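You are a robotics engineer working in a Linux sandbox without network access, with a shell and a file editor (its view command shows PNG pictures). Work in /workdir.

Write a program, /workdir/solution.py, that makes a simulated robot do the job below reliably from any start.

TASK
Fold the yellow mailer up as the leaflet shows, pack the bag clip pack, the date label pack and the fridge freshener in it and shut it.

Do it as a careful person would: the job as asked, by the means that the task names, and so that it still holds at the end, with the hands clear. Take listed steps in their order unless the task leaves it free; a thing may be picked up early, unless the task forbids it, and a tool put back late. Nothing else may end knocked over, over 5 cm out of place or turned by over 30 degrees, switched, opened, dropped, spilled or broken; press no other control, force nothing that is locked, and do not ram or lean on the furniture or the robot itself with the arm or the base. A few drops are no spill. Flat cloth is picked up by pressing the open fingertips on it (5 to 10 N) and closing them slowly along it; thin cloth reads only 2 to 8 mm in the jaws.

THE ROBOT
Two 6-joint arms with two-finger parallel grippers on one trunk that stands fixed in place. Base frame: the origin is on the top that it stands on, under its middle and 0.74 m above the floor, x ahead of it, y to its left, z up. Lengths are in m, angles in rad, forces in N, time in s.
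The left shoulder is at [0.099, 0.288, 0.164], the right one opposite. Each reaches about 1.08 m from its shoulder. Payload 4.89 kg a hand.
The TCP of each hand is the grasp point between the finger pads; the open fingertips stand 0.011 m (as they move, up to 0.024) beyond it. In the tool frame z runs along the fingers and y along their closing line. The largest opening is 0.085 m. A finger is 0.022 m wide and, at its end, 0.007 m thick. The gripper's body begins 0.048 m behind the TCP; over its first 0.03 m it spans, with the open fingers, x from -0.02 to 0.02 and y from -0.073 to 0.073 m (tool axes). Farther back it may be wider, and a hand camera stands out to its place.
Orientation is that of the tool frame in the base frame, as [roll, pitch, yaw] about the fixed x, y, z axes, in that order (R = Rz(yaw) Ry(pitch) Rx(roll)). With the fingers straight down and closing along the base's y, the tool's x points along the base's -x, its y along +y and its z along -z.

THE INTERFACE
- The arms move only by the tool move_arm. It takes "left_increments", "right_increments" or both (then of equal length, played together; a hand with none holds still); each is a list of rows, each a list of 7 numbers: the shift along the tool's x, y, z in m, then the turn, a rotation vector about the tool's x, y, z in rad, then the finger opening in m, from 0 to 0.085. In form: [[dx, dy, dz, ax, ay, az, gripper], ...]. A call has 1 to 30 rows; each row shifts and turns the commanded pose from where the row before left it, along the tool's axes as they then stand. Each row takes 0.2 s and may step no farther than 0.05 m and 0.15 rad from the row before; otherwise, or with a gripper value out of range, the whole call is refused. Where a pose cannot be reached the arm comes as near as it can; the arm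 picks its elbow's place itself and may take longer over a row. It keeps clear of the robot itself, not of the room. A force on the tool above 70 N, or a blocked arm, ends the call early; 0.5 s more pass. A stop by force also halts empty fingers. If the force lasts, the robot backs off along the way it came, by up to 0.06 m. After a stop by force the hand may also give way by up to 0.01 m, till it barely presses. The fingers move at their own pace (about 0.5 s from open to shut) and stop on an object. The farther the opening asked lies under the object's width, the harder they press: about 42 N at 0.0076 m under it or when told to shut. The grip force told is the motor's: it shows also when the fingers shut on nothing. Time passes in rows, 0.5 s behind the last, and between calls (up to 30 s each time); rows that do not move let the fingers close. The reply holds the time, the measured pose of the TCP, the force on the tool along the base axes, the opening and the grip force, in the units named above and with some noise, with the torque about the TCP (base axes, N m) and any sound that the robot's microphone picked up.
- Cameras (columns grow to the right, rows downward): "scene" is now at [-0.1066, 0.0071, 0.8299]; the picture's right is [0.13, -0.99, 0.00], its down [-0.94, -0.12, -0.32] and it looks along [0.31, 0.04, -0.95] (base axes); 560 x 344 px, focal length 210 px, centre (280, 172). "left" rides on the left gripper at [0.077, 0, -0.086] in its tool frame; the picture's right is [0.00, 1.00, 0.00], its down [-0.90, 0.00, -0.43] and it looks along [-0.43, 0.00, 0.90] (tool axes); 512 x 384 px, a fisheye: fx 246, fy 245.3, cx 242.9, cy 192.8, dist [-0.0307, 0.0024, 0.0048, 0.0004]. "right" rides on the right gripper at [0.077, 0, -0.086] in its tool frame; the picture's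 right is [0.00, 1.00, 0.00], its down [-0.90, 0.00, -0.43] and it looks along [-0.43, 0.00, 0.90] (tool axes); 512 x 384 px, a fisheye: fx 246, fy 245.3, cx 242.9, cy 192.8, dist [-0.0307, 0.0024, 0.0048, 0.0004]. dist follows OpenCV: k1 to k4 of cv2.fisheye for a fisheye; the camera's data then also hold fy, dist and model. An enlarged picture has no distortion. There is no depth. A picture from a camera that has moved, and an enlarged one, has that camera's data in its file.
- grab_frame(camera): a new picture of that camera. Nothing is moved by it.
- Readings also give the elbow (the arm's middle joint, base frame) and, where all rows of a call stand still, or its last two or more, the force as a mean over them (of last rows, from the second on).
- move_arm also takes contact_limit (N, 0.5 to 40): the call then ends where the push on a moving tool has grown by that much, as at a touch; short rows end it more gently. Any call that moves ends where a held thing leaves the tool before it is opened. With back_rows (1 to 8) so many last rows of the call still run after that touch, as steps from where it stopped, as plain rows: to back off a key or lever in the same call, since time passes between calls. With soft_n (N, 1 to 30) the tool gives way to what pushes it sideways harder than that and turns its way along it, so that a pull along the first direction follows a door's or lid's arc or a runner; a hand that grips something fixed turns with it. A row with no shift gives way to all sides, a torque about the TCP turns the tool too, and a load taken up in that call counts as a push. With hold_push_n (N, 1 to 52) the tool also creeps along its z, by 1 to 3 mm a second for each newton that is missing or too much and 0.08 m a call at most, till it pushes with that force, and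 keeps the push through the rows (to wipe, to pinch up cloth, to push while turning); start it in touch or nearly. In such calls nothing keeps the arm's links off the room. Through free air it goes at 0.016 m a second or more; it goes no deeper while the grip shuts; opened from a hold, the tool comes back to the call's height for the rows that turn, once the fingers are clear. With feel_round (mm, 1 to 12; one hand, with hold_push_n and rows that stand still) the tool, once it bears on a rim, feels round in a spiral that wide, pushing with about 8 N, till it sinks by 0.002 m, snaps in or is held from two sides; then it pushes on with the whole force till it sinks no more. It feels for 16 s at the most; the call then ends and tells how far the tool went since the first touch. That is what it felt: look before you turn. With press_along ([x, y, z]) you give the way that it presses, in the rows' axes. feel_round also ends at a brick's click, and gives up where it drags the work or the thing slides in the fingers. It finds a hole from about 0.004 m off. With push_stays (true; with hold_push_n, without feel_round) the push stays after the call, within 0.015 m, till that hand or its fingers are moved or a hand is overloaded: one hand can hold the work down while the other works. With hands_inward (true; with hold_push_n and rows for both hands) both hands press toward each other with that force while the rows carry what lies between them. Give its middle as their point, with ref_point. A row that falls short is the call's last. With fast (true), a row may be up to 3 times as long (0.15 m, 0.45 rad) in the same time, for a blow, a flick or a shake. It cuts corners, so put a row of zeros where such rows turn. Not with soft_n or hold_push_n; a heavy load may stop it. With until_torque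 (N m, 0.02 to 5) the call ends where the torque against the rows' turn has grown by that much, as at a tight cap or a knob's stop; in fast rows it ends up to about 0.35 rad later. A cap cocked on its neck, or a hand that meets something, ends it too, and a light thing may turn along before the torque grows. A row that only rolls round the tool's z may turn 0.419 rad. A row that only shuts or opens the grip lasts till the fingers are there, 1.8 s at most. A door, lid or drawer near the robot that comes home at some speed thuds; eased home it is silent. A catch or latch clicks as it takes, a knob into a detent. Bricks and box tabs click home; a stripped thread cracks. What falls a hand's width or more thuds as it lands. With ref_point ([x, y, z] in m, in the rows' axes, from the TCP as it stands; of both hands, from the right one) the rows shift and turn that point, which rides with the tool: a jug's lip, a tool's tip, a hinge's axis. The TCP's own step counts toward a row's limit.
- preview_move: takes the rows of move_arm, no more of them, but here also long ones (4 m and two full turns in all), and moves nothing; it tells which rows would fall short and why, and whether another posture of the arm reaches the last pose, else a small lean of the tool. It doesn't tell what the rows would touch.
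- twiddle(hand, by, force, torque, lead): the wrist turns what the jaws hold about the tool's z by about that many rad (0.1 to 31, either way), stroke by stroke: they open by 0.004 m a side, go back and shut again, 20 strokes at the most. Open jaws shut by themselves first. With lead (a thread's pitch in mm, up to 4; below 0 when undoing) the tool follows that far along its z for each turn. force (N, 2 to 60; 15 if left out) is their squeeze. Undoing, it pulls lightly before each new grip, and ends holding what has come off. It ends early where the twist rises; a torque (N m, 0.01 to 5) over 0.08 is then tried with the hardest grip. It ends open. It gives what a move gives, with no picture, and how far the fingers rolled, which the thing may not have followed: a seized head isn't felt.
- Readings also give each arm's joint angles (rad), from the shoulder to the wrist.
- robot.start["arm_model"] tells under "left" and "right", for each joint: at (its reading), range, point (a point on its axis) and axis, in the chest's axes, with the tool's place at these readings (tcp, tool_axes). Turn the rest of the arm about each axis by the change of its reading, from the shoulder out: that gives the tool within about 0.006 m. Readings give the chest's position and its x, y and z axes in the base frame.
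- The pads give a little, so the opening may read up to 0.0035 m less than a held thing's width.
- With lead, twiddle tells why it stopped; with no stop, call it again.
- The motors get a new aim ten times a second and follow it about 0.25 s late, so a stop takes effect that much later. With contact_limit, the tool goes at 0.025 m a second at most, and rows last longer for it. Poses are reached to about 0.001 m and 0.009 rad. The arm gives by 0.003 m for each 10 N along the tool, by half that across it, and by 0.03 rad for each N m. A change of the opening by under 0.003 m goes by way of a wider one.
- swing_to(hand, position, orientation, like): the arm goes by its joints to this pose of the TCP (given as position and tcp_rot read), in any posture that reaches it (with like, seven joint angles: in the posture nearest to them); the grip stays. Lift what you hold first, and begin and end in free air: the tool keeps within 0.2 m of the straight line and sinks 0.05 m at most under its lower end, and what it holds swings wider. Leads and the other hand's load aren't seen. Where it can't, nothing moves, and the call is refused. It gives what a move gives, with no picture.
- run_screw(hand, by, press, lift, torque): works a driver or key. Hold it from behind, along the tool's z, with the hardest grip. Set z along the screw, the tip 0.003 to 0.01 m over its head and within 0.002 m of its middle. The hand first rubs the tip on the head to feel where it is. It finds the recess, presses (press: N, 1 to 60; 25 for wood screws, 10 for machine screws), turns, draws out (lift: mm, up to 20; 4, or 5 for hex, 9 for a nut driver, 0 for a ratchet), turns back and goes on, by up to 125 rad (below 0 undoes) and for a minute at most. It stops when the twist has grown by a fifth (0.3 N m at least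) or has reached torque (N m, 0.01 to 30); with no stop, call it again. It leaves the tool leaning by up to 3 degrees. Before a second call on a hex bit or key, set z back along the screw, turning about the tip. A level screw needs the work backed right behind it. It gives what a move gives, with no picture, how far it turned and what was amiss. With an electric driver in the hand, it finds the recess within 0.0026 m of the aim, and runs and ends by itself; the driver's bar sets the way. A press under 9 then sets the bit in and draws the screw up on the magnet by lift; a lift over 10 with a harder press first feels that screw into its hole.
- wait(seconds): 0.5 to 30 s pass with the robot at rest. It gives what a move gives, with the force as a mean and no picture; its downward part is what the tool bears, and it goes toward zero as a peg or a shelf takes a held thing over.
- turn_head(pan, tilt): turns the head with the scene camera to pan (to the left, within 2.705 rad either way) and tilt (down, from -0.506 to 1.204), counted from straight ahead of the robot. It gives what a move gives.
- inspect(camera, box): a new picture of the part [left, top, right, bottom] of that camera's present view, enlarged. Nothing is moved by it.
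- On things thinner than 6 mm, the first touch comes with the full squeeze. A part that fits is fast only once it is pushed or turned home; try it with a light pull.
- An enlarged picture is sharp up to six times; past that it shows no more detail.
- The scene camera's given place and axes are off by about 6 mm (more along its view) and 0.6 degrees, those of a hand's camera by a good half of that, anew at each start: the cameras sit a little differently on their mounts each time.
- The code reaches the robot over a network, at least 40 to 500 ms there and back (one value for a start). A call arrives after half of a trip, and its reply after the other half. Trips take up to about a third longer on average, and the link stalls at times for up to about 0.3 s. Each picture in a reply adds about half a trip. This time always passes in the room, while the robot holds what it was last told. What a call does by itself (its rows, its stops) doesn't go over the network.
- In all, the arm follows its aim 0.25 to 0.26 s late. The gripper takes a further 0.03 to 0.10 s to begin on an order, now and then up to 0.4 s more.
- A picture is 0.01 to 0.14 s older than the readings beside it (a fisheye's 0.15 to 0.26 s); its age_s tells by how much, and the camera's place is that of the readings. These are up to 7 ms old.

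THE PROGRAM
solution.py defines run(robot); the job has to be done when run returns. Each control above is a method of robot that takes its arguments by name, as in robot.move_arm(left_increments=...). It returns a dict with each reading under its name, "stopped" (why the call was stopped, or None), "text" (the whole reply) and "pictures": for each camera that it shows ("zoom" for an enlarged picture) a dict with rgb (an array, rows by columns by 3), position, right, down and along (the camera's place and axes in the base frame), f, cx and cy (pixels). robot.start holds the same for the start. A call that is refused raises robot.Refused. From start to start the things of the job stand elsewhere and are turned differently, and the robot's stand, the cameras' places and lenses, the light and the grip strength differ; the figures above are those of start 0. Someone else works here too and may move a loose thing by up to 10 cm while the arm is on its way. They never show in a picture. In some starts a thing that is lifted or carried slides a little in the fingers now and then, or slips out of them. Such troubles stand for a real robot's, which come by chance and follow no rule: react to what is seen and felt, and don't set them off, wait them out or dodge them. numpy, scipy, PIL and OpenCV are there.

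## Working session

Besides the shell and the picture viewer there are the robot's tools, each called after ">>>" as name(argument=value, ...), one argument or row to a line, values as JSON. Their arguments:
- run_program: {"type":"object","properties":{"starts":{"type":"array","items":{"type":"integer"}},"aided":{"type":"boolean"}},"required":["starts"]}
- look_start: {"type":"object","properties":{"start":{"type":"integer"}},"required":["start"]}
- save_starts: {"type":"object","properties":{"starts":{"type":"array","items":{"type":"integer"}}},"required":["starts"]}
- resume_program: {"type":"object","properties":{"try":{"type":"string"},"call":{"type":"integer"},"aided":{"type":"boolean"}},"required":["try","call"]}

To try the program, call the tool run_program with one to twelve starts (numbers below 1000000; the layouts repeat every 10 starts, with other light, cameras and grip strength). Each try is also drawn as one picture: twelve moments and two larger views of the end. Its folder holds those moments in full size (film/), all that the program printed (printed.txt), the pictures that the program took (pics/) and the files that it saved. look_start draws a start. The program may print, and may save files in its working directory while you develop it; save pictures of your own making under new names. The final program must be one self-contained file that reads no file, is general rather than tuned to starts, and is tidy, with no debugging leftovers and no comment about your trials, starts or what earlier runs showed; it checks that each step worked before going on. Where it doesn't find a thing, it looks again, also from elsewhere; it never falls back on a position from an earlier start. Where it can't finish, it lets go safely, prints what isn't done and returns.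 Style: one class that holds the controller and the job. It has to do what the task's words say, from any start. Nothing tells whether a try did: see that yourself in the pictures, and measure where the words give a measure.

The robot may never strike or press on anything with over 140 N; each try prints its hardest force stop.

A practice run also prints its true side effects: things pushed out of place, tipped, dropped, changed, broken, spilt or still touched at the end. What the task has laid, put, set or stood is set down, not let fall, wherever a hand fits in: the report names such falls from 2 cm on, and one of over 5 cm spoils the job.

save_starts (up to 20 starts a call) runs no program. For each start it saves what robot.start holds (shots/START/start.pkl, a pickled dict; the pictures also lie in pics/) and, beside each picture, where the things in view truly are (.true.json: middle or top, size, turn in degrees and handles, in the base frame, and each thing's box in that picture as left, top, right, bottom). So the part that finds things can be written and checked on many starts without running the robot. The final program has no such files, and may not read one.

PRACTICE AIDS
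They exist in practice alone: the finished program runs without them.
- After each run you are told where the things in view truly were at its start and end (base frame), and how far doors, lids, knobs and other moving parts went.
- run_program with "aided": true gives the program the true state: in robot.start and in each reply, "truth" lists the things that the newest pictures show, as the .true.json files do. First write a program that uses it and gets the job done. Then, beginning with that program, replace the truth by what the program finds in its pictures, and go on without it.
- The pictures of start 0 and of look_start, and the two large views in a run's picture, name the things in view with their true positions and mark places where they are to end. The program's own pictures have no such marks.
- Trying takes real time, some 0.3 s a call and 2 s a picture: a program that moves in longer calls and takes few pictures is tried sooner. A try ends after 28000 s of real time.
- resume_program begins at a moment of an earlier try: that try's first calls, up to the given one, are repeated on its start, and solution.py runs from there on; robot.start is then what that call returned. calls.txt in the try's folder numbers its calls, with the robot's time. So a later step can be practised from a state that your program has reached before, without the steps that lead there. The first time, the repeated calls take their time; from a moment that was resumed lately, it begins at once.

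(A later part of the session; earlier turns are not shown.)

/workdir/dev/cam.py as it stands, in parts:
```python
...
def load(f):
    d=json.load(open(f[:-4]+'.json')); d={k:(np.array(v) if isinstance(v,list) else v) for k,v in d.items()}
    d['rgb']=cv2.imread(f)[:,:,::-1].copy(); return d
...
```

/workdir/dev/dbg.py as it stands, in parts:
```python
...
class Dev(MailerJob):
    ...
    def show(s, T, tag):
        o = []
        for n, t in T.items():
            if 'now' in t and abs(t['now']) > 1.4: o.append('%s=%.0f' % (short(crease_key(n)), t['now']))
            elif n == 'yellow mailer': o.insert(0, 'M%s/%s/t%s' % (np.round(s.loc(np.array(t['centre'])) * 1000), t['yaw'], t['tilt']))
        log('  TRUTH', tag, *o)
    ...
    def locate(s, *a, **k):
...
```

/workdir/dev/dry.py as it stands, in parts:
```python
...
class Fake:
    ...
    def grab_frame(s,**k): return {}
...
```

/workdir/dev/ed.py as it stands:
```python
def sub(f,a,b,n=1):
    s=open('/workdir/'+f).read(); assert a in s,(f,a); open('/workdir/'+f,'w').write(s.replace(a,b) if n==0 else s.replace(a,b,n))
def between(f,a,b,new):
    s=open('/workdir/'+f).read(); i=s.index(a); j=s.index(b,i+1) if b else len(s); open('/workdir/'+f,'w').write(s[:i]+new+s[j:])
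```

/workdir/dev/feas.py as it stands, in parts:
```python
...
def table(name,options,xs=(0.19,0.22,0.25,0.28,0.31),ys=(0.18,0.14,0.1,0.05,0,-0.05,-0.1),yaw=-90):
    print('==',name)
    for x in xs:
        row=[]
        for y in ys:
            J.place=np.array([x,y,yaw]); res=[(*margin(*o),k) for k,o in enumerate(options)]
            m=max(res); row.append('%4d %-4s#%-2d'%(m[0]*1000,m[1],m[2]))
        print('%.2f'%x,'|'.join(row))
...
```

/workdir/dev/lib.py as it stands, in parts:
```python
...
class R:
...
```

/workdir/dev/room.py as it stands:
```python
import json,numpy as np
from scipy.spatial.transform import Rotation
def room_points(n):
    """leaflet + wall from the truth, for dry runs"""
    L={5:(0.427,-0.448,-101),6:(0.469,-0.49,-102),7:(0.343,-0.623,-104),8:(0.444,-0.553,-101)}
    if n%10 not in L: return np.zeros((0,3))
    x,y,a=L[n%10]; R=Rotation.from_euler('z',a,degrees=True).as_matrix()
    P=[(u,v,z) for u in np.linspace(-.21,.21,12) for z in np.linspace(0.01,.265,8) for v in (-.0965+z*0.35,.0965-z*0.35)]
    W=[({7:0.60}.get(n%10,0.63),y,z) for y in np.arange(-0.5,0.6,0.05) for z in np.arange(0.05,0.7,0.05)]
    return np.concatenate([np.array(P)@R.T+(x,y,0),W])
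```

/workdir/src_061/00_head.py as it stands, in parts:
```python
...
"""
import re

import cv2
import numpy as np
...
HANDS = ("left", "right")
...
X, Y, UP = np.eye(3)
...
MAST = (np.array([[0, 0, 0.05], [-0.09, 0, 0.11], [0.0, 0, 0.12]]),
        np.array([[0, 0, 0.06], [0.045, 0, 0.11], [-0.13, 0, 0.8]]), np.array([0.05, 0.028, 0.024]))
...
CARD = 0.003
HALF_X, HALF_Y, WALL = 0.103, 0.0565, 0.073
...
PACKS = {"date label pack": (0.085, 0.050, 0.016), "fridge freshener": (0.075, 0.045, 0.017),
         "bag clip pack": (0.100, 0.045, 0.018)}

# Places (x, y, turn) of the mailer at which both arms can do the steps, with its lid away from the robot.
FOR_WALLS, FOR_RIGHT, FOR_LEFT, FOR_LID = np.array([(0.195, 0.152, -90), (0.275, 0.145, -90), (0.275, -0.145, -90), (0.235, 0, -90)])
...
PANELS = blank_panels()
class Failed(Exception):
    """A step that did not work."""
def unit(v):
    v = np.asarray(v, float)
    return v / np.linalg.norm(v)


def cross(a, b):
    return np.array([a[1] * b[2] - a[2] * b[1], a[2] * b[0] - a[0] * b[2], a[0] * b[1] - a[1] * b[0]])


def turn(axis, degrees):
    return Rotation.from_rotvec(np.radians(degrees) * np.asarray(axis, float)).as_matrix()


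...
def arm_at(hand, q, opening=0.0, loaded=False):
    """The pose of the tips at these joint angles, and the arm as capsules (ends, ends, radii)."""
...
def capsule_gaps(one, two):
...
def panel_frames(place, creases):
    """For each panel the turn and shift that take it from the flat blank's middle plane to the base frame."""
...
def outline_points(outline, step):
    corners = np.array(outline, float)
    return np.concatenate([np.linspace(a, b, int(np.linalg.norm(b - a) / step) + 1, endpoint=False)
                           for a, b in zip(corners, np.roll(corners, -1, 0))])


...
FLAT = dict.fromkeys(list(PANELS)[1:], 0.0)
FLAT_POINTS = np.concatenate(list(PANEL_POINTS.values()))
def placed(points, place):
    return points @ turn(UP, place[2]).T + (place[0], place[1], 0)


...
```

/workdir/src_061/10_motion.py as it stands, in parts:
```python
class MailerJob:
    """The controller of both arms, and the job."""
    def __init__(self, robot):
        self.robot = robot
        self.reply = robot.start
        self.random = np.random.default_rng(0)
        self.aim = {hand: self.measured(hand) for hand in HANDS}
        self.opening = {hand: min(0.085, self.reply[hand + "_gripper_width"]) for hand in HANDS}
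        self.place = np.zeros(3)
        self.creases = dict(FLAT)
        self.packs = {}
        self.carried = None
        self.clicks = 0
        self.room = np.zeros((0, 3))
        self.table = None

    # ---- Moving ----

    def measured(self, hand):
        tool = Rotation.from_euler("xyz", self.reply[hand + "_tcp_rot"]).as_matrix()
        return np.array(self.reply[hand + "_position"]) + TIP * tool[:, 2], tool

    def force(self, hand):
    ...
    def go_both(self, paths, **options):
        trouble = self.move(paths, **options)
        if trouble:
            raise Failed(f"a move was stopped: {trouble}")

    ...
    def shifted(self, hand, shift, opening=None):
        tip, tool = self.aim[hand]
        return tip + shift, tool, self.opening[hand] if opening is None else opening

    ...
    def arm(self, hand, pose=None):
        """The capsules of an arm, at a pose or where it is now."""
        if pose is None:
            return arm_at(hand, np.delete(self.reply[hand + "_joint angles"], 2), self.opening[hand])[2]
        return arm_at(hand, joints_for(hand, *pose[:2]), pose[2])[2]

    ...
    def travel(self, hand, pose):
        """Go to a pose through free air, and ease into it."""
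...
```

View /workdir/pics/a.png

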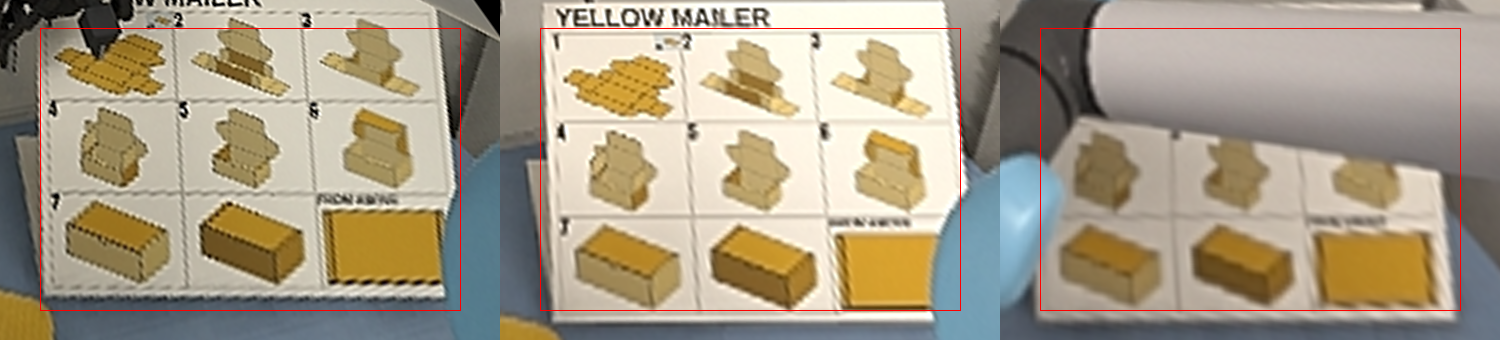

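```bash
cd /workdir && cat > src/07_sight.py <<'E'


def projected(view, points):
    """Column and row of points in a picture."""
    local = (points - view.position) @ view.axes
    radius = np.hypot(local[..., 0], local[..., 1]) + 1e-9
    bent = np.interp(np.arctan2(radius, local[..., 2]), *view.lens)
    return view.centre + view.focal * local[..., :2] * (bent / radius)[..., None]


def kinds_at(view, points):
    """What a picture shows at these points."""
    pixels = np.clip(projected(view, points), 0, np.array(view.kinds.shape[::-1]) - 1).astype(int)
    return view.kinds[pixels[..., 1], pixels[..., 0]]


def make_view(picture, robot_parts):
    """A picture with its lens, how yellow each pixel is, and what kind of thing each pixel shows."""
    angles = np.linspace(0, 1.5, 1500)
    radii = angles * np.polyval([*picture["dist"][::-1], 1], angles ** 2) if "dist" in picture else np.tan(angles)
    view = SimpleNamespace(position=np.array(picture["position"], float), lens=(angles, radii),
                           axes=np.column_stack([picture[way] for way in ("right", "down", "along")]),
                           focal=np.array([picture["f"], picture.get("fy", picture["f"])]),
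                           centre=np.array([picture["cx"], picture["cy"]]))
    rgb = cv2.GaussianBlur(picture["rgb"].astype(np.float32), (0, 0), 0.7)
    height, width = rgb.shape[:2]
    flat = (np.stack(np.meshgrid(np.arange(2, width, 4), np.arange(2, height, 4)), -1) - view.centre) / view.focal
    radius = np.linalg.norm(flat, axis=-1, keepdims=True) + 1e-9
    angle = np.interp(radius, radii, angles)
    rays = (np.concatenate([flat / radius * np.sin(angle), np.cos(angle)], -1) @ view.axes.T).reshape(-1, 3)
    ends = view.position + rays * np.clip(view.position[2] / np.maximum(-rays[:, 2:], 1e-3), 0.01, 1.5)
    hidden = capsule_gaps((np.broadcast_to(view.position, ends.shape), ends, np.zeros(len(ends))), robot_parts).min(1) < 0.002
    hidden |= angle.ravel() > (1.05 if "dist" in picture else 1.5)
    near = ~hidden & (ends[:, 2] < 1e-6) & (np.abs(ends[:, :2] - (0.15, 0)) < (0.3, 0.5)).all(1)

    red, green, blue = np.moveaxis(rgb, -1, 0)
    light = red + green + blue + 20
    blueness = (blue - red) / light
    samples = np.column_stack([part[2::4, 2::4].ravel() for part in (blueness, light)])
    samples = samples[near & (samples[:, 0] > 0.05)]
    table_blueness, table_light = np.median(samples, 0) if len(samples) > 30 else (0.14, 350)
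    view.yellow = (red + green) / 2 - blue
    view.dark = light < 0.42 * table_light
    view.kinds = np.select(
        [cv2.resize(hidden.reshape(flat.shape[:2]).astype(np.uint8), (width, height), interpolation=cv2.INTER_NEAREST) > 0,
         (blueness < -0.17) & (green - blue > 0.4 * (red - blue)) & (red > green),
         (red - green > 0.09 * light) & (green - blue < 0.3 * (red - blue)),
         green - np.maximum(red, blue) > 0.03 * light,
         (blueness > table_blueness + 0.11) & (green - red < 0.62 * (blue - red)),
         (blueness > 0.42 * table_blueness) & (blueness < table_blueness + 0.11) & (light < 1.6 * table_light),
         light > 1.2 * table_light],
        [HIDDEN, YELLOW, RED, GREEN, BLUE, TABLE, WHITE], GREY)
    view.kinds[[0, -1]] = view.kinds[:, [0, -1]] = HIDDEN
    return view


def template(*parts):
    """Points of a thing, each with what it counts to see each kind of thing there. parts: (points, {kind: gain})."""
    return (np.concatenate([points for points, _ in parts]),
            np.concatenate([np.tile([gains.get(kind, 0) for kind in range(8)], (len(points), 1)) / len(points) for points, gains in parts]))


def grid(*axes_values):
    return np.reshape(np.meshgrid(*axes_values, indexing="ij"), (len(axes_values), -1)).T


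def match(views, thing, places):
    """How well the pictures show a thing at each of these places."""
    (points, gains), scores = thing, []
    for some in np.array_split(places, len(places) * len(points) // 100000 + 1):
        spot = some[:, :1] + 1j * some[:, 1:2] + np.exp(1j * np.radians(some[:, 2:])) * (points[:, 0] + 1j * points[:, 1])
        moved = np.stack([spot.real, spot.imag, np.broadcast_to(points[:, 2], spot.shape)], -1)
        scores.append(sum(gains[np.arange(len(points)), kinds_at(view, moved)].sum(1) for view in views))
    return np.concatenate(scores)


def best_match(views, thing, places, step):
    """The score and the place at which a thing fits best, refined from the best of places that are step apart."""
    found = []
    for place in places[np.argsort(-match(views, thing, places))[:4]]:
        for share in (0.5, 0.25, 0.12, 0.06):
            around = place + grid(*[np.arange(-2, 3)] * 3) * step * share
            scores = match(views, thing, around)
            place = around[scores >= scores.max() - 1e-9].mean(0)
        found.append((scores.max(), place))
    return max(found, key=lambda each: each[0], default=(0.0, None))


def pack_template(name):
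    length, width, height = PACKS[name]
    along, own = np.linspace(-0.46, 0.46, 11) * length, PACK_COLOURS[name]
    others = {kind: -1 for kind in (TABLE, YELLOW, RED, GREEN, BLUE) if kind != own}
    rim = outline_points(np.array([(1, 1), (-1, 1), (-1, -1), (1, -1)]) * (length / 2 + 0.005, width / 2 + 0.005), 0.008)
    return template((grid(along, np.array([-0.43, -0.3, 0.3, 0.43]) * width, [height]), {**others, own: 1, WHITE: 0.15}),
                    (grid(along, np.array([-0.12, 0, 0.12]) * width, [height]), {**others, own: 0.1, WHITE: 0.5, GREY: 0.2}),
                    (np.column_stack([rim, np.full(len(rim), height)]), {TABLE: 0.3, YELLOW: 0.3, WHITE: -0.6}))


def blank_template():
    inside = cKDTree(FLAT_POINTS)
    around = grid(np.arange(-0.28, 0.29, 0.02), np.arange(-0.16, 0.34, 0.02), [0])
    around = around[np.abs(inside.query(around)[0] - 0.027) < 0.008]
    return template((FLAT_POINTS[::6], {YELLOW: 1, TABLE: -1, WHITE: -1, GREY: -0.3}), (around, {YELLOW: -1}))


def leaflet_face(across, up):
    """Points on the leaflet, which leans back on its prop."""
    lean = np.radians(LEAFLET_LEAN)
    return grid(across, up) @ [(1, 0, 0), (0, np.sin(lean), np.cos(lean))]


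def leaflet_template():
    columns, rows = np.array([-0.135, 0, 0.135]), np.array([0.05, 0.14, 0.23])
    paper = np.concatenate([leaflet_face([-0.203, -0.068, 0.068, 0.203], rows + 0.04), leaflet_face(np.linspace(-0.2, 0.2, 7), [0.006, 0.29])])
    return template((leaflet_face(columns, rows), {YELLOW: 1, TABLE: -1}), (paper, {WHITE: 0.5, GREY: 0.3, YELLOW: -1, TABLE: -1}),
                    (grid(np.linspace(-0.2, 0.2, 7), [-0.012], [0]), {TABLE: 0.3, WHITE: -0.3}))


def blank_rim():
    """Points along the edges of all panels: panel, point, way along the edge, way out, and whether the card is cut there."""
    rows = []
    for number, (_, _, _, outline) in enumerate(PANELS.values()):
        corners = np.column_stack([outline, np.zeros(len(outline))])
        for a, b in zip(corners, np.roll(corners, -1, 0)):
            along, count = unit(b - a), int(np.linalg.norm(b - a) / 0.008)
            out = cross(along, UP) * np.sign(cross(along, UP) @ (a - corners.mean(0)))
            rows += [(number, a + (b - a) * (i + 0.5) / count, along, out) for i in range(count)]
    panel, point, along, out = map(np.array, zip(*rows))
    return panel, point, along, out, ~on_panels(np.repeat((point + 0.0015 * out)[:, None], len(PANELS), 1)).any(1)


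def on_panels(points):
    """For points of the flat blank, one for each panel in every row, whether each lies on its panel."""
    pixels = np.clip((points[..., :2] + 0.32) * 2000, 0, 1279).astype(int)
    return PANEL_MAP[pixels[..., 1], pixels[..., 0]] == np.arange(len(PANELS))


def panel_map():
    picture = np.full((1280, 1280), 255, np.uint8)
    for number, (_, _, _, outline) in enumerate(PANELS.values()):
        cv2.fillConvexPoly(picture, ((np.array(outline) + 0.32) * 2000).astype(np.int32), number)
    return picture


def panels_met(origin, points, rotations, shifts):
    """For the ray to each point: at how many times the point's distance it meets each panel, if it does."""
    start = np.einsum("pij,pi->pj", rotations, origin - shifts)
    ways = ((points - origin) @ rotations).transpose(1, 0, 2)
    times = -start[:, 2] / (ways[..., 2] + 1e-12)
    return np.where(on_panels(start + times[..., None] * ways) & (times > 0), times, np.inf)


def edges_in(view, place, creases, reach, panels=None):
    """Look for the card's edges within reach of where they should be.

    For each piece of edge that should show: its panel, its point, the way across it, how far along that way it is
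    seen, how clearly, and the size of a pixel there.
    """
    rotations, shifts = map(np.array, zip(*panel_frames(place, creases).values()))
    panel, point, along, out, cut = RIM if panels is None else (part[np.isin(RIM[0], panels)] for part in RIM)
    point, along, out = (np.einsum("nij,nj->ni", rotations[panel], part) for part in (point, along, out))
    normal, ray = rotations[panel, :, 2], point + shifts[panel] - view.position
    distance = np.linalg.norm(ray, axis=1, keepdims=True)
    across = np.cross(along, ray / distance)
    length = np.linalg.norm(across, axis=1, keepdims=True) + 1e-9
    across *= np.sign((across * out).sum(1, keepdims=True)) / length
    pixel, face = distance / view.focal[0], -np.sign((normal * ray).sum(1, keepdims=True)) * normal
    point = view.position + ray + CARD / 2 * np.where(cut[:, None], face, across)
    cut_shows = cut & (-CARD * (face * across).sum(1) > 0.8 * pixel[:, 0])
    inner, outer = (panels_met(view.position, point + side * (1.5 * pixel + 0.001) * across, rotations, shifts) for side in (-1, 1))
    inner[np.arange(len(panel)), panel] = outer[np.arange(len(panel)), panel] = np.inf
    shows = (np.minimum(inner, outer).min(1) > 1) & (cut_shows | np.isinf(outer.min(1))) & (length[:, 0] > 0.35)
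    shows &= ((across * out).sum(1) * 0.04 > 3 * pixel[:, 0]) & (distance[:, 0] > 0.06)
    shows &= (kinds_at(view, point[:, None] + np.array([-4, 4])[:, None] * (pixel * across)[:, None]) != HIDDEN).all(1)
    panel, point, across, pixel = (part[shows] for part in (panel, point, across, pixel))
    if not len(panel):
        return panel, point, across, *np.zeros((3, 0))

    span = reach + 1.5 * pixel
    offsets = span * np.linspace(-1, 1, 25)

    def sample(picture, shift):
        spots = projected(view, point[:, None] + (offsets + shift)[..., None] * across[:, None]).astype(np.float32) - 0.5
        return cv2.remap(picture, spots, None, cv2.INTER_LINEAR)

    half = np.maximum(1.2 * pixel, span / 20)
    inside = sample(view.yellow, -half)
    drop = (inside - sample(view.yellow, half)) / (inside.max(1, keepdims=True).clip(30) + 20) * (inside > 25)
    drop *= sample(view.dark.astype(np.float32), CARD + 3 * pixel) < 0.5
    best = np.argmax((drop * (1 - 0.5 * (offsets / span) ** 2))[:, 1:-1], 1) + 1
    before, peak, after = (drop[np.arange(len(best)), best + i] for i in (-1, 0, 1))
    between = np.clip((after - before) / (2 * np.maximum(2 * peak - before - after, 1e-6)), -1, 1)
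    return panel, point, across, span[:, 0] * ((best + between) / 12 - 1), np.clip((peak - 0.15) / 0.25, 0, 1), pixel[:, 0]


def edge_score(views, place, creases, reach, panels=None):
    """Edges found where they should be count for a shape, missing ones against it."""
    score = 0.0
    for view in views:
        _, _, _, off, clear, pixel = edges_in(view, place, creases, reach, panels)
        score += (clear / (1 + (off / (0.6 * reach + pixel)) ** 2) - 0.4).sum()
    return score


def edge_equations(view, place, creases, reach):
    """Weighted equations for the changes that would bring the edges to where they are seen.

    Columns: the mailer's place (3), the creases, the camera's shift and turn (6), and the right-hand side.
    """
    panel, point, across, off, clear, pixel = edges_in(view, place, creases, reach)
    frames, columns = panel_frames(place, creases), [across[:, 0], across[:, 1]]
    pivots = [(frames["floor"][1], UP, True)]
    for number, (name, (_, at, way, _)) in list(enumerate(PANELS.items()))[1:]:
        rotation, shift = frames[name]
        pivots.append((rotation @ (*at, 0) + shift, rotation @ (way[1], -way[0], 0), CARRIES[number, panel]))
    columns += [np.radians(np.cross(point - pivot, across) @ axis) * carried for pivot, axis, carried in pivots]
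    camera = -np.column_stack([across, np.radians(np.cross(point - view.position, across)).reshape(-1, 3)])
    noise = np.hypot(0.0006, 0.5 * pixel)
    weight = clear / noise / (1 + (off / (0.3 * reach + noise)) ** 2)
    return np.column_stack([*columns, camera, off]) * weight[:, None]


def carries(name, other):
    return other is not None and (name == other or carries(name, PANELS[other][0]))


PANEL_MAP = panel_map()
RIM = blank_rim()
CARRIES = np.array([[carries(name, other) for other in PANELS] for name in PANELS])
E
python3 - <<'E'
import sys; sys.path.insert(0,'dev')
from ed import *
sub('src/00_head.py','import re\n','import re\nfrom types import SimpleNamespace\n')
sub('src/00_head.py','''# Places (x, y, turn)''','''# What a pixel may show.
HIDDEN, GREY, TABLE, YELLOW, WHITE, RED, GREEN, BLUE = range(8)
PACK_COLOURS = {"date label pack": BLUE, "fridge freshener": GREEN, "bag clip pack": RED}
LEAFLET_LEAN = 30

# Places (x, y, turn)''')
E
cat > dev/v2.py <<'E'
import sys; sys.path.insert(0,'dev')
from lib import *
import json,time
COL=np.array([(0,0,0),(110,110,110),(170,120,90),(0,200,255),(255,255,255),(0,0,255),(0,200,0),(255,0,0)],np.uint8)
def views_of(s):
    d=pickle.load(open('shots/%d/start.pkl'%s,'rb')); out=[]
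    for c in ('scene','left','right'):
        parts=[MAST]+[tuple(x[:12 if h==c else 13] for x in arm_at(h,np.delete(d[h+'_joint angles'],2),.085)[2]) for h in HANDS]
        out.append(make_view(d['pictures'][c],tuple(np.concatenate(x) for x in zip(*parts)))); out[-1].rgb=d['pictures'][c]['rgb']
    return out
if __name__=='__main__':
    rows=[]
    for s in map(int,sys.argv[1:]):
        t=time.time(); V=views_of(s); print(time.time()-t)
        rows.append(np.hstack([cv2.resize(x,(int(x.shape[1]*260/x.shape[0]),260)) for v in V[:1]+V[2:] for x in (v.rgb[:,:,::-1],COL[v.kinds]//2+v.rgb[:,:,::-1]//4)]))
    cv2.imwrite('pics/a.png',np.vstack(rows))
E
python3 dev/v2.py 0 12 16 27 38
```

```text
0.23851323127746582
0.24996495246887207
0.2156810760498047
0.2315998077392578
0.2850155830383301
```

View /workdir/pics/a.png

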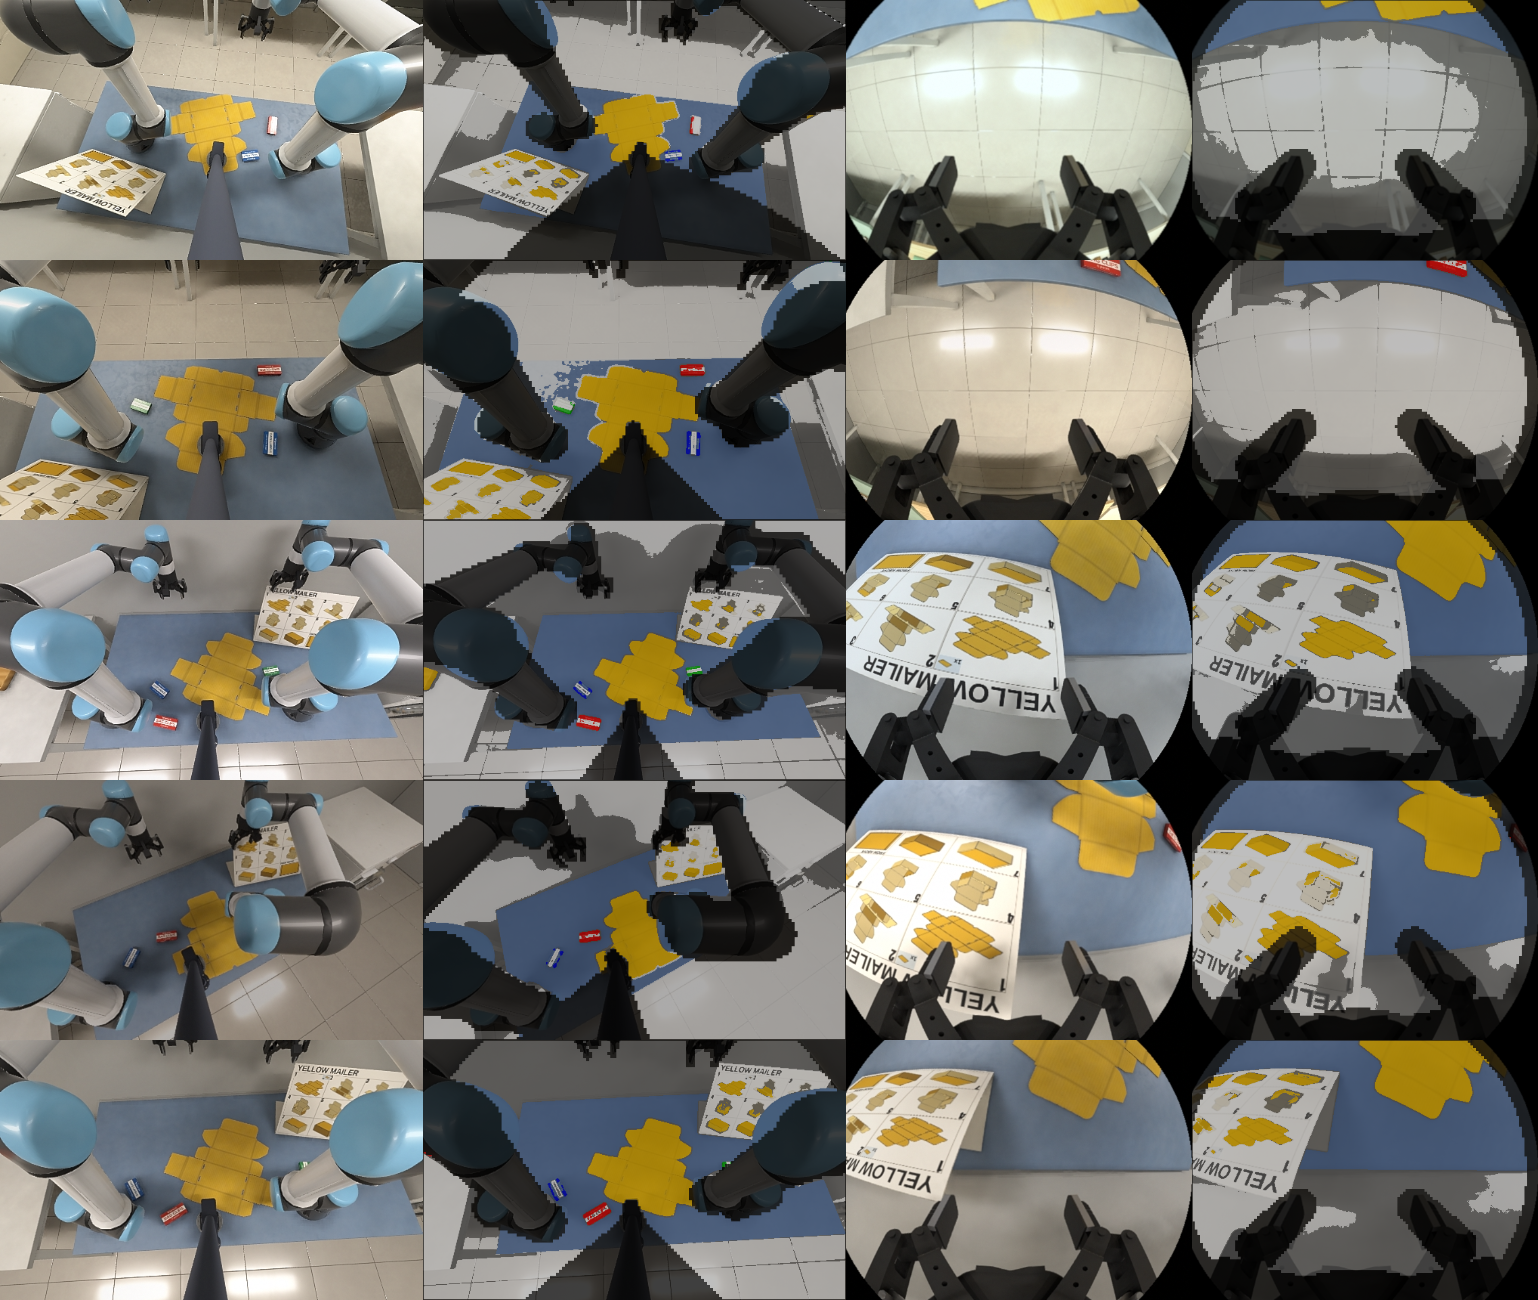

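```bash
cd /workdir && cat > src/15_look.py <<'E'

    # ---- Looking ----

    def view(self, camera, box=None):
        """A new picture, or an enlarged part of one, with the robot's own parts marked as hidden."""
        reply = self.robot.grab_frame(camera=camera) if box is None else self.robot.inspect(camera=camera, box=box)
        return self.view_of(camera, reply["pictures"][camera if box is None else "zoom"])

    def view_of(self, camera, picture):
        parts = [(MAST[0], MAST[0] + (MAST[1] - MAST[0]) * [[1], [1], [0.7]], MAST[2])]
        for hand in HANDS:
            start, end, radius = (part[:12 if hand == camera else 13] for part in self.arm(hand))
            parts.append((start, end, radius * np.where(np.arange(len(radius)) < 8, 1.12, 1)))
        view = make_view(picture, tuple(map(np.concatenate, zip(*parts))))
        view.camera, view.given = camera, (view.position, view.axes)
        view.mount = self.measured(camera)[1] if camera in HANDS else np.eye(3)
        return self.corrected(view, self.mounts[camera])

    @staticmethod
    def corrected(view, error):
        """Put a picture's camera where it really sits on its mount."""
        view.position, view.axes = view.given[0] + view.mount @ error[:3], turn(view.mount @ error[3:], 1) @ view.given[1]
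        return view

    def close_up(self, points):
        """The scene camera's enlarged picture of these points."""
        pixels = projected(self.overview, points)
        size = np.array(self.overview.kinds.shape[::-1])
        low = np.clip(pixels.min(0) - 10, 0, size - 60)
        return self.view("scene", [int(edge) for edge in (*low, *np.clip(pixels.max(0) + 10, low + 60, size))])

    def look_around(self):
        self.overview = self.view("scene")
        return [self.overview] + [self.view(hand) for hand in HANDS]

    def lookouts(self):
        """Pictures of the whole table, with the hands at one place after another."""
        yield self.look_around()
        for spots in (((0.30, 0.45), (0.30, -0.45)), ((0.32, 0.12), (0.25, -0.66)), ((0.25, 0.66), (0.32, -0.12)),
                      ((-0.05, 0.72), (-0.05, -0.72))):
            for hand, (x, y) in sorted(zip(HANDS, spots), key=lambda each: -abs(each[1][1])):
                if not self.pinches(hand):
                    self.travel(hand, (np.array([x, y, 0.40]), axes(-UP, unit((0.06 - x, np.sign(y) * 0.42 - y, 0))), 0.07))
            yield self.look_around()

    def survey(self):
        """Find the table's edges, the leaflet, the blank and the packs."""
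        farthest = max(self.aim[hand][0][0] for hand in HANDS)
        self.reply = self.robot.turn_head(pan=0.0, tilt=1.2)
        self.go_both({hand: [self.shifted(hand, (-0.04, 0, 0.40 - self.aim[hand][0][2]))] for hand in HANDS})
        views = []
        for more in self.lookouts():
            views += more
            self.read_room(views, farthest)
            if len(views) > len(more) and self.find_blank(views) and self.spot_packs(views, list(PACKS)):
                return self.locate()
        raise Failed("the mailer and the three packs were not all found")

    def read_room(self, views, farthest):
        xs, ys = np.arange(-0.6, 0.9, 0.01), np.arange(-1.2, 1.2, 0.01)
        kinds = np.array([kinds_at(view, grid(xs, ys, [0])) for view in views]).reshape(len(views), len(xs), len(ys))
        top = np.isin(kinds, (TABLE, YELLOW)).sum(0) - 0.4 * np.isin(kinds, (GREY, WHITE)).sum(0)

        def extent(values, gains):
            middle = np.argmin(np.abs(values - 0.06))
            return values[middle - np.argmax(np.cumsum(gains[middle::-1]))], values[middle + np.argmax(np.cumsum(gains[middle:]))]

        near, far = extent(xs, top[:, np.abs(ys) < 0.45].sum(1))
        self.table = (near, far, *extent(ys, top[(near < xs) & (xs < far)].sum(0)))
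        # Walls may stand right at the table's edges, unless the hands have been there.
        self.walls = (min(near, -0.3), max(far, farthest) + 0.02)
        spots = grid(np.arange(near, far, 0.03), np.arange(*self.table[2:], 0.03), [0])
        drawn = np.array([kinds_at(view, spots + 0.05 * UP) == YELLOW for view in views]).any(0)
        spots = spots[cKDTree(spots[drawn]).query(spots)[0] < 0.13]
        places = (spots[:, None] + grid([0], [0], np.arange(0, 360, 10))).reshape(-1, 3)
        score, place = best_match(views, leaflet_template(), places, (0.03, 0.03, 10))
        self.room = np.zeros((0, 3))
        if score > 0.9:
            face = leaflet_face(np.linspace(-0.215, 0.215, 12), np.linspace(0.005, 0.31, 8))
            self.room = placed(np.concatenate([face, face[::2] * (1, -0.25, 1) + (0, 0.195, 0)]), place)
        return score, place

    def find_blank(self, views):
        near, far, right, left = self.table
        spots = grid(np.arange(near, far, 0.02), np.arange(right, left, 0.02), [0])
        kinds = np.array([kinds_at(view, spots) for view in views])
        spots = spots[(kinds == YELLOW).sum(0) > (kinds == TABLE).sum(0)]
        places = (spots[:, None] + grid([0], [0], np.arange(-180, 180, 8))).reshape(-1, 3)
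        score, place = best_match(views, blank_template(), places, (0.02, 0.02, 8))
        if score > 0.5:
            self.place = place
        return score > 0.5

    def spot_packs(self, views, names):
        """Search the whole table for these packs. Returns whether all of them were found."""
        near, far, right, left = self.table
        spots = grid(np.arange(near, far, 0.012), np.arange(right, left, 0.012), [0])
        if self.creases["front"] > 45:
            spots = spots[np.abs(placed(spots - self.place * (1, 1, 0), (0, 0, -self.place[2]))[:, :2] / (HALF_X, HALF_Y)).max(1) > 1]
        kinds = np.array([kinds_at(view, spots + 0.017 * UP) for view in views])
        for name in names:
            self.packs.pop(name, None)
            coloured = spots[(kinds == PACK_COLOURS[name]).any(0)]
            likely = spots[cKDTree(coloured).query(spots)[0] < 0.026] if len(coloured) else coloured
            places = (likely[:, None] + grid([0], [0], np.arange(0, 180, 15))).reshape(-1, 3)
            score, place = best_match(views, pack_template(name), places, (0.012, 0.012, 15))
            if score > 1.1:
                self.packs[name] = place
        return all(name in self.packs for name in names)

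    def find_packs(self):
        """Find anew every pack that is not in the mailer."""
        views = []
        for more in self.lookouts():
            views += more
            if self.spot_packs(views, [name for name in PACKS if name not in self.packed]):
                return
        raise Failed("a pack is lost")

    def look_at_pack(self, hand, name):
        """Take a close look at a pack from a hand above it. Returns whether it is there."""
        places = self.packs[name] + grid(*[np.arange(-4, 5) * 0.008] * 2, np.arange(-30, 31, 10))
        score, place = best_match([self.view(hand)], pack_template(name), places, (0.008, 0.008, 10))
        if score > 0.9:
            self.packs[name] = place
        return score > 0.9

    def fit(self, views, place, creases, doubts, reaches=(0.012, 0.008, 0.005, 0.003, 0.002, 0.002)):
        """Fit the mailer's place and creases, and the cameras' mounts, to the edges in the pictures.

        Returns them with how uncertain each crease still is.
        """
        count = 3 + len(FLAT)
        before = np.concatenate([place, list(creases.values()), *self.mounts.values()])
        doubt = np.concatenate([(0.02, 0.02, 10), list(doubts.values()), *self.mount_doubts.values()])
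        now = before.copy()
        for reach in reaches:
            normal, aim = np.diag(doubt ** -2.0), (before - now) / doubt ** 2
            for view in views:
                own = count + 6 * list(self.mounts).index(view.camera) + np.arange(6)
                rows = edge_equations(self.corrected(view, now[own]), now[:3], dict(zip(FLAT, now[3:])), reach)
                rows[:, count:-1] = rows[:, count:-1] @ np.kron(np.eye(2), view.mount)
                used = np.r_[:count, own]
                normal[np.ix_(used, used)] += rows[:, :-1].T @ rows[:, :-1]
                aim[used] += rows[:, :-1].T @ rows[:, -1]
            now += np.linalg.solve(normal, aim)
        spread = np.sqrt(np.diag(np.linalg.inv(normal)))
        return SimpleNamespace(place=now[:3], creases=dict(zip(FLAT, now[3:])), spread=dict(zip(FLAT, spread[3:])),
                               mounts=dict(zip(self.mounts, now[count:].reshape(-1, 6))))
E
python3 - <<'E'
import sys; sys.path.insert(0,'dev')
from ed import *
sub('src/10_motion.py','''        self.table = None
''','''        self.table = None
        self.walls = (-1.0, 2.0)
        self.packed = []
        self.overview = None
        self.mounts = {camera: np.zeros(6) for camera in ("scene", *HANDS)}
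        self.mount_doubts = {"scene": np.array([0.006, 0.006, 0.012, 0.6, 0.6, 0.6]),
                             **dict.fromkeys(HANDS, np.repeat([0.0035, 0.35], 3))}
''')
E
cat > dev/v3.py <<'E'
import sys; sys.path.insert(0,'dev')
from lib import *
import json,time
L=pickle.load(open('dev/layouts.pkl','rb')); L[0]['fridge freshener']=(.195,.426,0)
for s in map(int,sys.argv[1:]):
    R.start=d=pickle.load(open('shots/%d/start.pkl'%s,'rb')); j=MailerJob(R()); t=time.time()
    V=[j.view_of(c,d['pictures'][c]) for c in ('scene',*HANDS)]
    sc,pl=j.read_room(V,.6); t1=time.time(); ok=j.find_blank(V); t2=time.time(); T=L[s%10]
    e=lambda p,q,m: np.r_[(p-q)[:2]*1000,((p-q)[2]+m/2)%m-m/2].round(0).astype(int)
    f=j.fit(V,j.place,j.creases,dict.fromkeys(FLAT,.3))
    o=''
    j.spot_packs(V,list(PACKS))
    for n in PACKS:
        o+=' %s %s %.1f'%(n[:3],e(j.packs[n],np.array(T[n]),180),match(V,pack_template(n),j.packs[n][None])[0]) if n in j.packs else ' %s -'%n[:3]
    print(s,np.round(j.table,2),'leaf %.1f'%sc,pl,'blank',ok,e(j.place,np.array(T['yellow mailer']),360),e(f.place,np.array(T['yellow mailer']),360),o,'t %.1f %.1f %.1f'%(t1-t,t2-t1,time.time()-t2))
E
export OMP_NUM_THREADS=1; (python3 dev/v3.py 0 10 20 1 11 21 2 12 22 3 13 23 4 14 24 > /tmp/a.txt & python3 dev/v3.py 9 19 29 5 15 25 6 16 26 7 17 27 8 18 28 > /tmp/b.txt; wait); cat /tmp/a.txt /tmp/b.txt
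```

```text
0 [-0.32  0.39 -0.63  0.72] leaf 1.5 [-0.05   0.461 81.3  ] blank True [-6 -5  0] [ 5 -4  0]  dat - fri - bag - t 0.7 1.8 0.3
10 [-0.32  0.39 -0.62  0.73] leaf 1.8 [-0.065  0.443 80.6  ] blank True [-5  5 -1] [1 0 0]  dat [1 1 0] 1.5 fri - bag - t 0.7 1.8 0.3
20 [-0.28  0.39 -0.63  0.7 ] leaf 1.5 [  0.391   0.331 270.02 ] blank True [-3 -6  0] [5 3 0]  dat - fri - bag - t 0.5 1.3 0.2
1 [-0.28  0.35 -0.57  0.78] leaf 1.3 [-0.08   0.505 77.3  ] blank True [-11  -4   0] [ 3 -8  1]  dat - fri - bag [ 7 -9  2] 1.5 t 0.5 1.3 0.2
11 [-0.38  0.35 -0.58  0.76] leaf 1.6 [-0.069  0.513 78.1  ] blank True [-3 -4  0] [ 5 -1  0]  dat - fri - bag [10  3  0] 1.4 t 0.5 1.4 0.3
21 [-0.31  0.34 -0.58  0.78] leaf 1.3 [-0.064  0.522 77.5  ] blank True [ 1 -1  0] [1 3 0]  dat - fri - bag [3 2 1] 1.5 t 0.5 1.5 0.2
2 [-0.31  0.39 -0.63  0.72] leaf 1.6 [-0.07   0.422 80.   ] blank True [ -6 -19  -3] [ -1 -13   0]  dat [ -2 -10  -1] 1.6 fri [  0 -16   0] 1.5 bag [ 3 -3 -6] 2.0 t 0.5 1.3 0.3
12 [-0.24  0.39 -0.64  0.74] leaf 2.0 [  0.403  -0.185 269.64 ] blank True [6 1 1] [3 3 0]  dat [ 4  4 -1] 1.4 fri - bag [5 7 2] 3.8 t 0.5 1.4 0.3
22 [-0.31  0.38 -0.63  0.71] leaf 1.7 [-0.072  0.421 81.2  ] blank True [-6  0  2] [-2 -4  0]  dat [-1 -4 -1] 1.4 fri [-3 -7 -2] 1.5 bag [ 3 -5  1] 1.6 t 0.5 1.3 0.3
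3 [-0.23  0.4  -0.62  0.72] leaf 1.8 [-0.057  0.424 83.7  ] blank True [-1  4  0] [8 0 0]  dat [7 2 0] 1.2 fri - bag - t 0.5 1.5 0.2
13 [-0.32  0.39 -0.63  0.71] leaf 1.6 [-0.048  0.402 82.5  ] blank True [ -5 -11   2] [ 0 -2  0]  dat - fri - bag - t 0.5 1.4 0.2
23 [-0.34  0.37 -0.63  0.73] leaf 1.3 [-0.074  0.449 84.9  ] blank True [-22 -15  -2] [-1 -4  1]  dat - fri - bag - t 0.5 1.4 0.1
4 [-0.27  0.39 -0.51  0.85] leaf 2.0 [  0.398   0.229 270.   ] blank True [-1 16  2] [4 5 0]  dat - fri [5 1 1] 1.6 bag [6 6 0] 1.6 t 0.5 1.7 0.4
14 [-0.33  0.38 -0.52  0.82] leaf 1.9 [  0.39    0.241 271.   ] blank True [-8  9  0] [-2  1  0]  dat - fri [-1 -3 -1] 1.9 bag [-4  0  0] 1.7 t 0.7 1.9 0.5
24 [-0.33  0.38 -0.53  0.82] leaf 2.0 [  0.392   0.1   270.6  ] blank True [-9  6  0] [0 1 0]  dat - fri [ 0 -1  1] 1.8 bag [0 1 2] 1.7 t 0.6 1.4 0.3
9 [ 0.01  0.34 -0.67  0.24] leaf 1.1 [  0.22   -0.021 341.2  ] blank True [ -1 -22  -3] [-2  1  0]  dat [-4 -1  1] 1.6 fri - bag [-2  3 -2] 1.5 t 0.4 1.2 0.3
19 [-0.26  0.33 -0.67  0.67] leaf 1.1 [  0.344  -0.175 270.   ] blank True [-3  3  0] [ 4 -1 -1]  dat [ 3 -3 -1] 1.6 fri - bag [4 0 0] 1.6 t 0.5 1.3 0.3
29 [-0.39  0.34 -0.67  0.69] leaf 1.8 [-0.074  0.402 84.4  ] blank True [-6  8  1] [-1  1 -1]  dat [-2  2  1] 1.3 fri - bag [0 6 0] 1.4 t 0.6 1.5 0.3
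5 [-0.09  0.63 -0.71  0.63] leaf 1.2 [  0.631   0.061 270.655] blank True [-10  -2  -1] [1 1 0]  dat - fri [ 0  5 -1] 1.3 bag - t 0.6 1.7 0.3
15 [-0.08  0.63 -0.73  0.63] leaf 2.3 [  0.338  -0.411 261.2  ] blank True [ 6 -6  2] [1 0 0]  dat [ 0 -1  0] 1.4 fri - bag - t 0.6 1.7 0.3
25 [-0.09  0.62 -0.74  0.62] leaf 1.5 [  0.334  -0.44  260.   ] blank True [-8 -8  1] [ 2 -1 -1]  dat [ 3 -4  0] 1.2 fri - bag - t 0.6 1.7 0.3
6 [-0.09  0.62 -0.81  0.53] leaf 2.3 [  0.369  -0.49  258.1  ] blank True [ 0 -1 -1] [-1 -1  0]  dat - fri [-3  0  3] 1.7 bag [ 1 -4  2] 1.6 t 0.6 2.1 0.5
16 [-0.09  0.62 -0.8   0.53] leaf 1.9 [  0.373  -0.472 258.1  ] blank True [-3 -1  0] [-1 -1  0]  dat - fri [-2  1  0] 1.3 bag [-1 -5 -2] 1.6 t 0.9 2.0 0.3
26 [-0.08  0.63 -0.79  0.53] leaf 2.2 [  0.374  -0.499 257.6  ] blank True [ 5 -4  1] [2 2 0]  dat [ 4 -3  0] 1.4 fri [1 4 0] 1.7 bag [ 3 -3  0] 1.7 t 0.6 1.8 0.3
7 [-0.13  0.58 -0.87  0.48] leaf 2.1 [  0.253  -0.584 255.6  ] blank True [-3  3  0] [ 0  4 -1]  dat [ 1  0 -2] 1.7 fri [-1 11  3] 1.8 bag [3 5 0] 3.1 t 0.7 1.8 0.3
17 [-0.14  0.58 -0.87  0.48] leaf 1.7 [  0.25   -0.598 255.6  ] blank True [ 2 -5  2] [ 3 -1 -1]  dat [ 3 -3  0] 1.7 fri - bag [ 5 -4 -1] 3.3 t 0.7 1.8 0.3
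27 [-0.12  0.58 -0.83  0.47] leaf 2.4 [  0.259  -0.599 256.8  ] blank True [ 0  3 -1] [ 4 -2  0]  dat - fri - bag [ 5 -1 -3] 1.5 t 0.6 1.6 0.3
8 [-0.09  0.63 -0.82  0.52] leaf 1.3 [  0.345  -0.549 260.4  ] blank True [-1 -3  0] [3 2 0]  dat - fri - bag [ 2  3 -2] 1.6 t 0.8 2.0 0.3
18 [-0.08  0.63 -0.74  0.53] leaf 2.3 [  0.355  -0.541 259.4  ] blank True [0 0 1] [ 1 -1 -1]  dat - fri - bag [ 2  0 -2] 1.6 t 0.8 2.4 0.5
28 [-0.08  0.62 -0.84  0.52] leaf 2.5 [  0.348  -0.548 258.8  ] blank True [-2 -5  0] [ 3 -2  0]  dat - fri - bag [3 0 2] 1.5 t 0.8 2.4 0.4
```

```bash
cd /workdir && cat > dev/v2.py <<'E'
import sys; sys.path.insert(0,'dev')
from lib import *
import json,time
COL=np.array([(0,0,0),(110,110,110),(170,120,90),(0,200,255),(255,255,255),(0,0,255),(0,200,0),(255,0,0)],np.uint8)
if __name__=='__main__':
    rows=[]
    for s in map(int,sys.argv[1:]):
        R.start=d=pickle.load(open('shots/%d/start.pkl'%s,'rb')); j=MailerJob(R()); p=d['pictures']['scene']; v=j.view_of('scene',p)
        rows.append(np.hstack([p['rgb'][100:,40:-40,::-1],COL[v.kinds][100:,40:-40]]))
    cv2.imwrite('pics/a.png',np.vstack([np.hstack(rows[i:i+2]) for i in range(0,len(rows),2)]))
E
python3 dev/v2.py 9 1 6 18 13 5
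```

```text
(no output)
```

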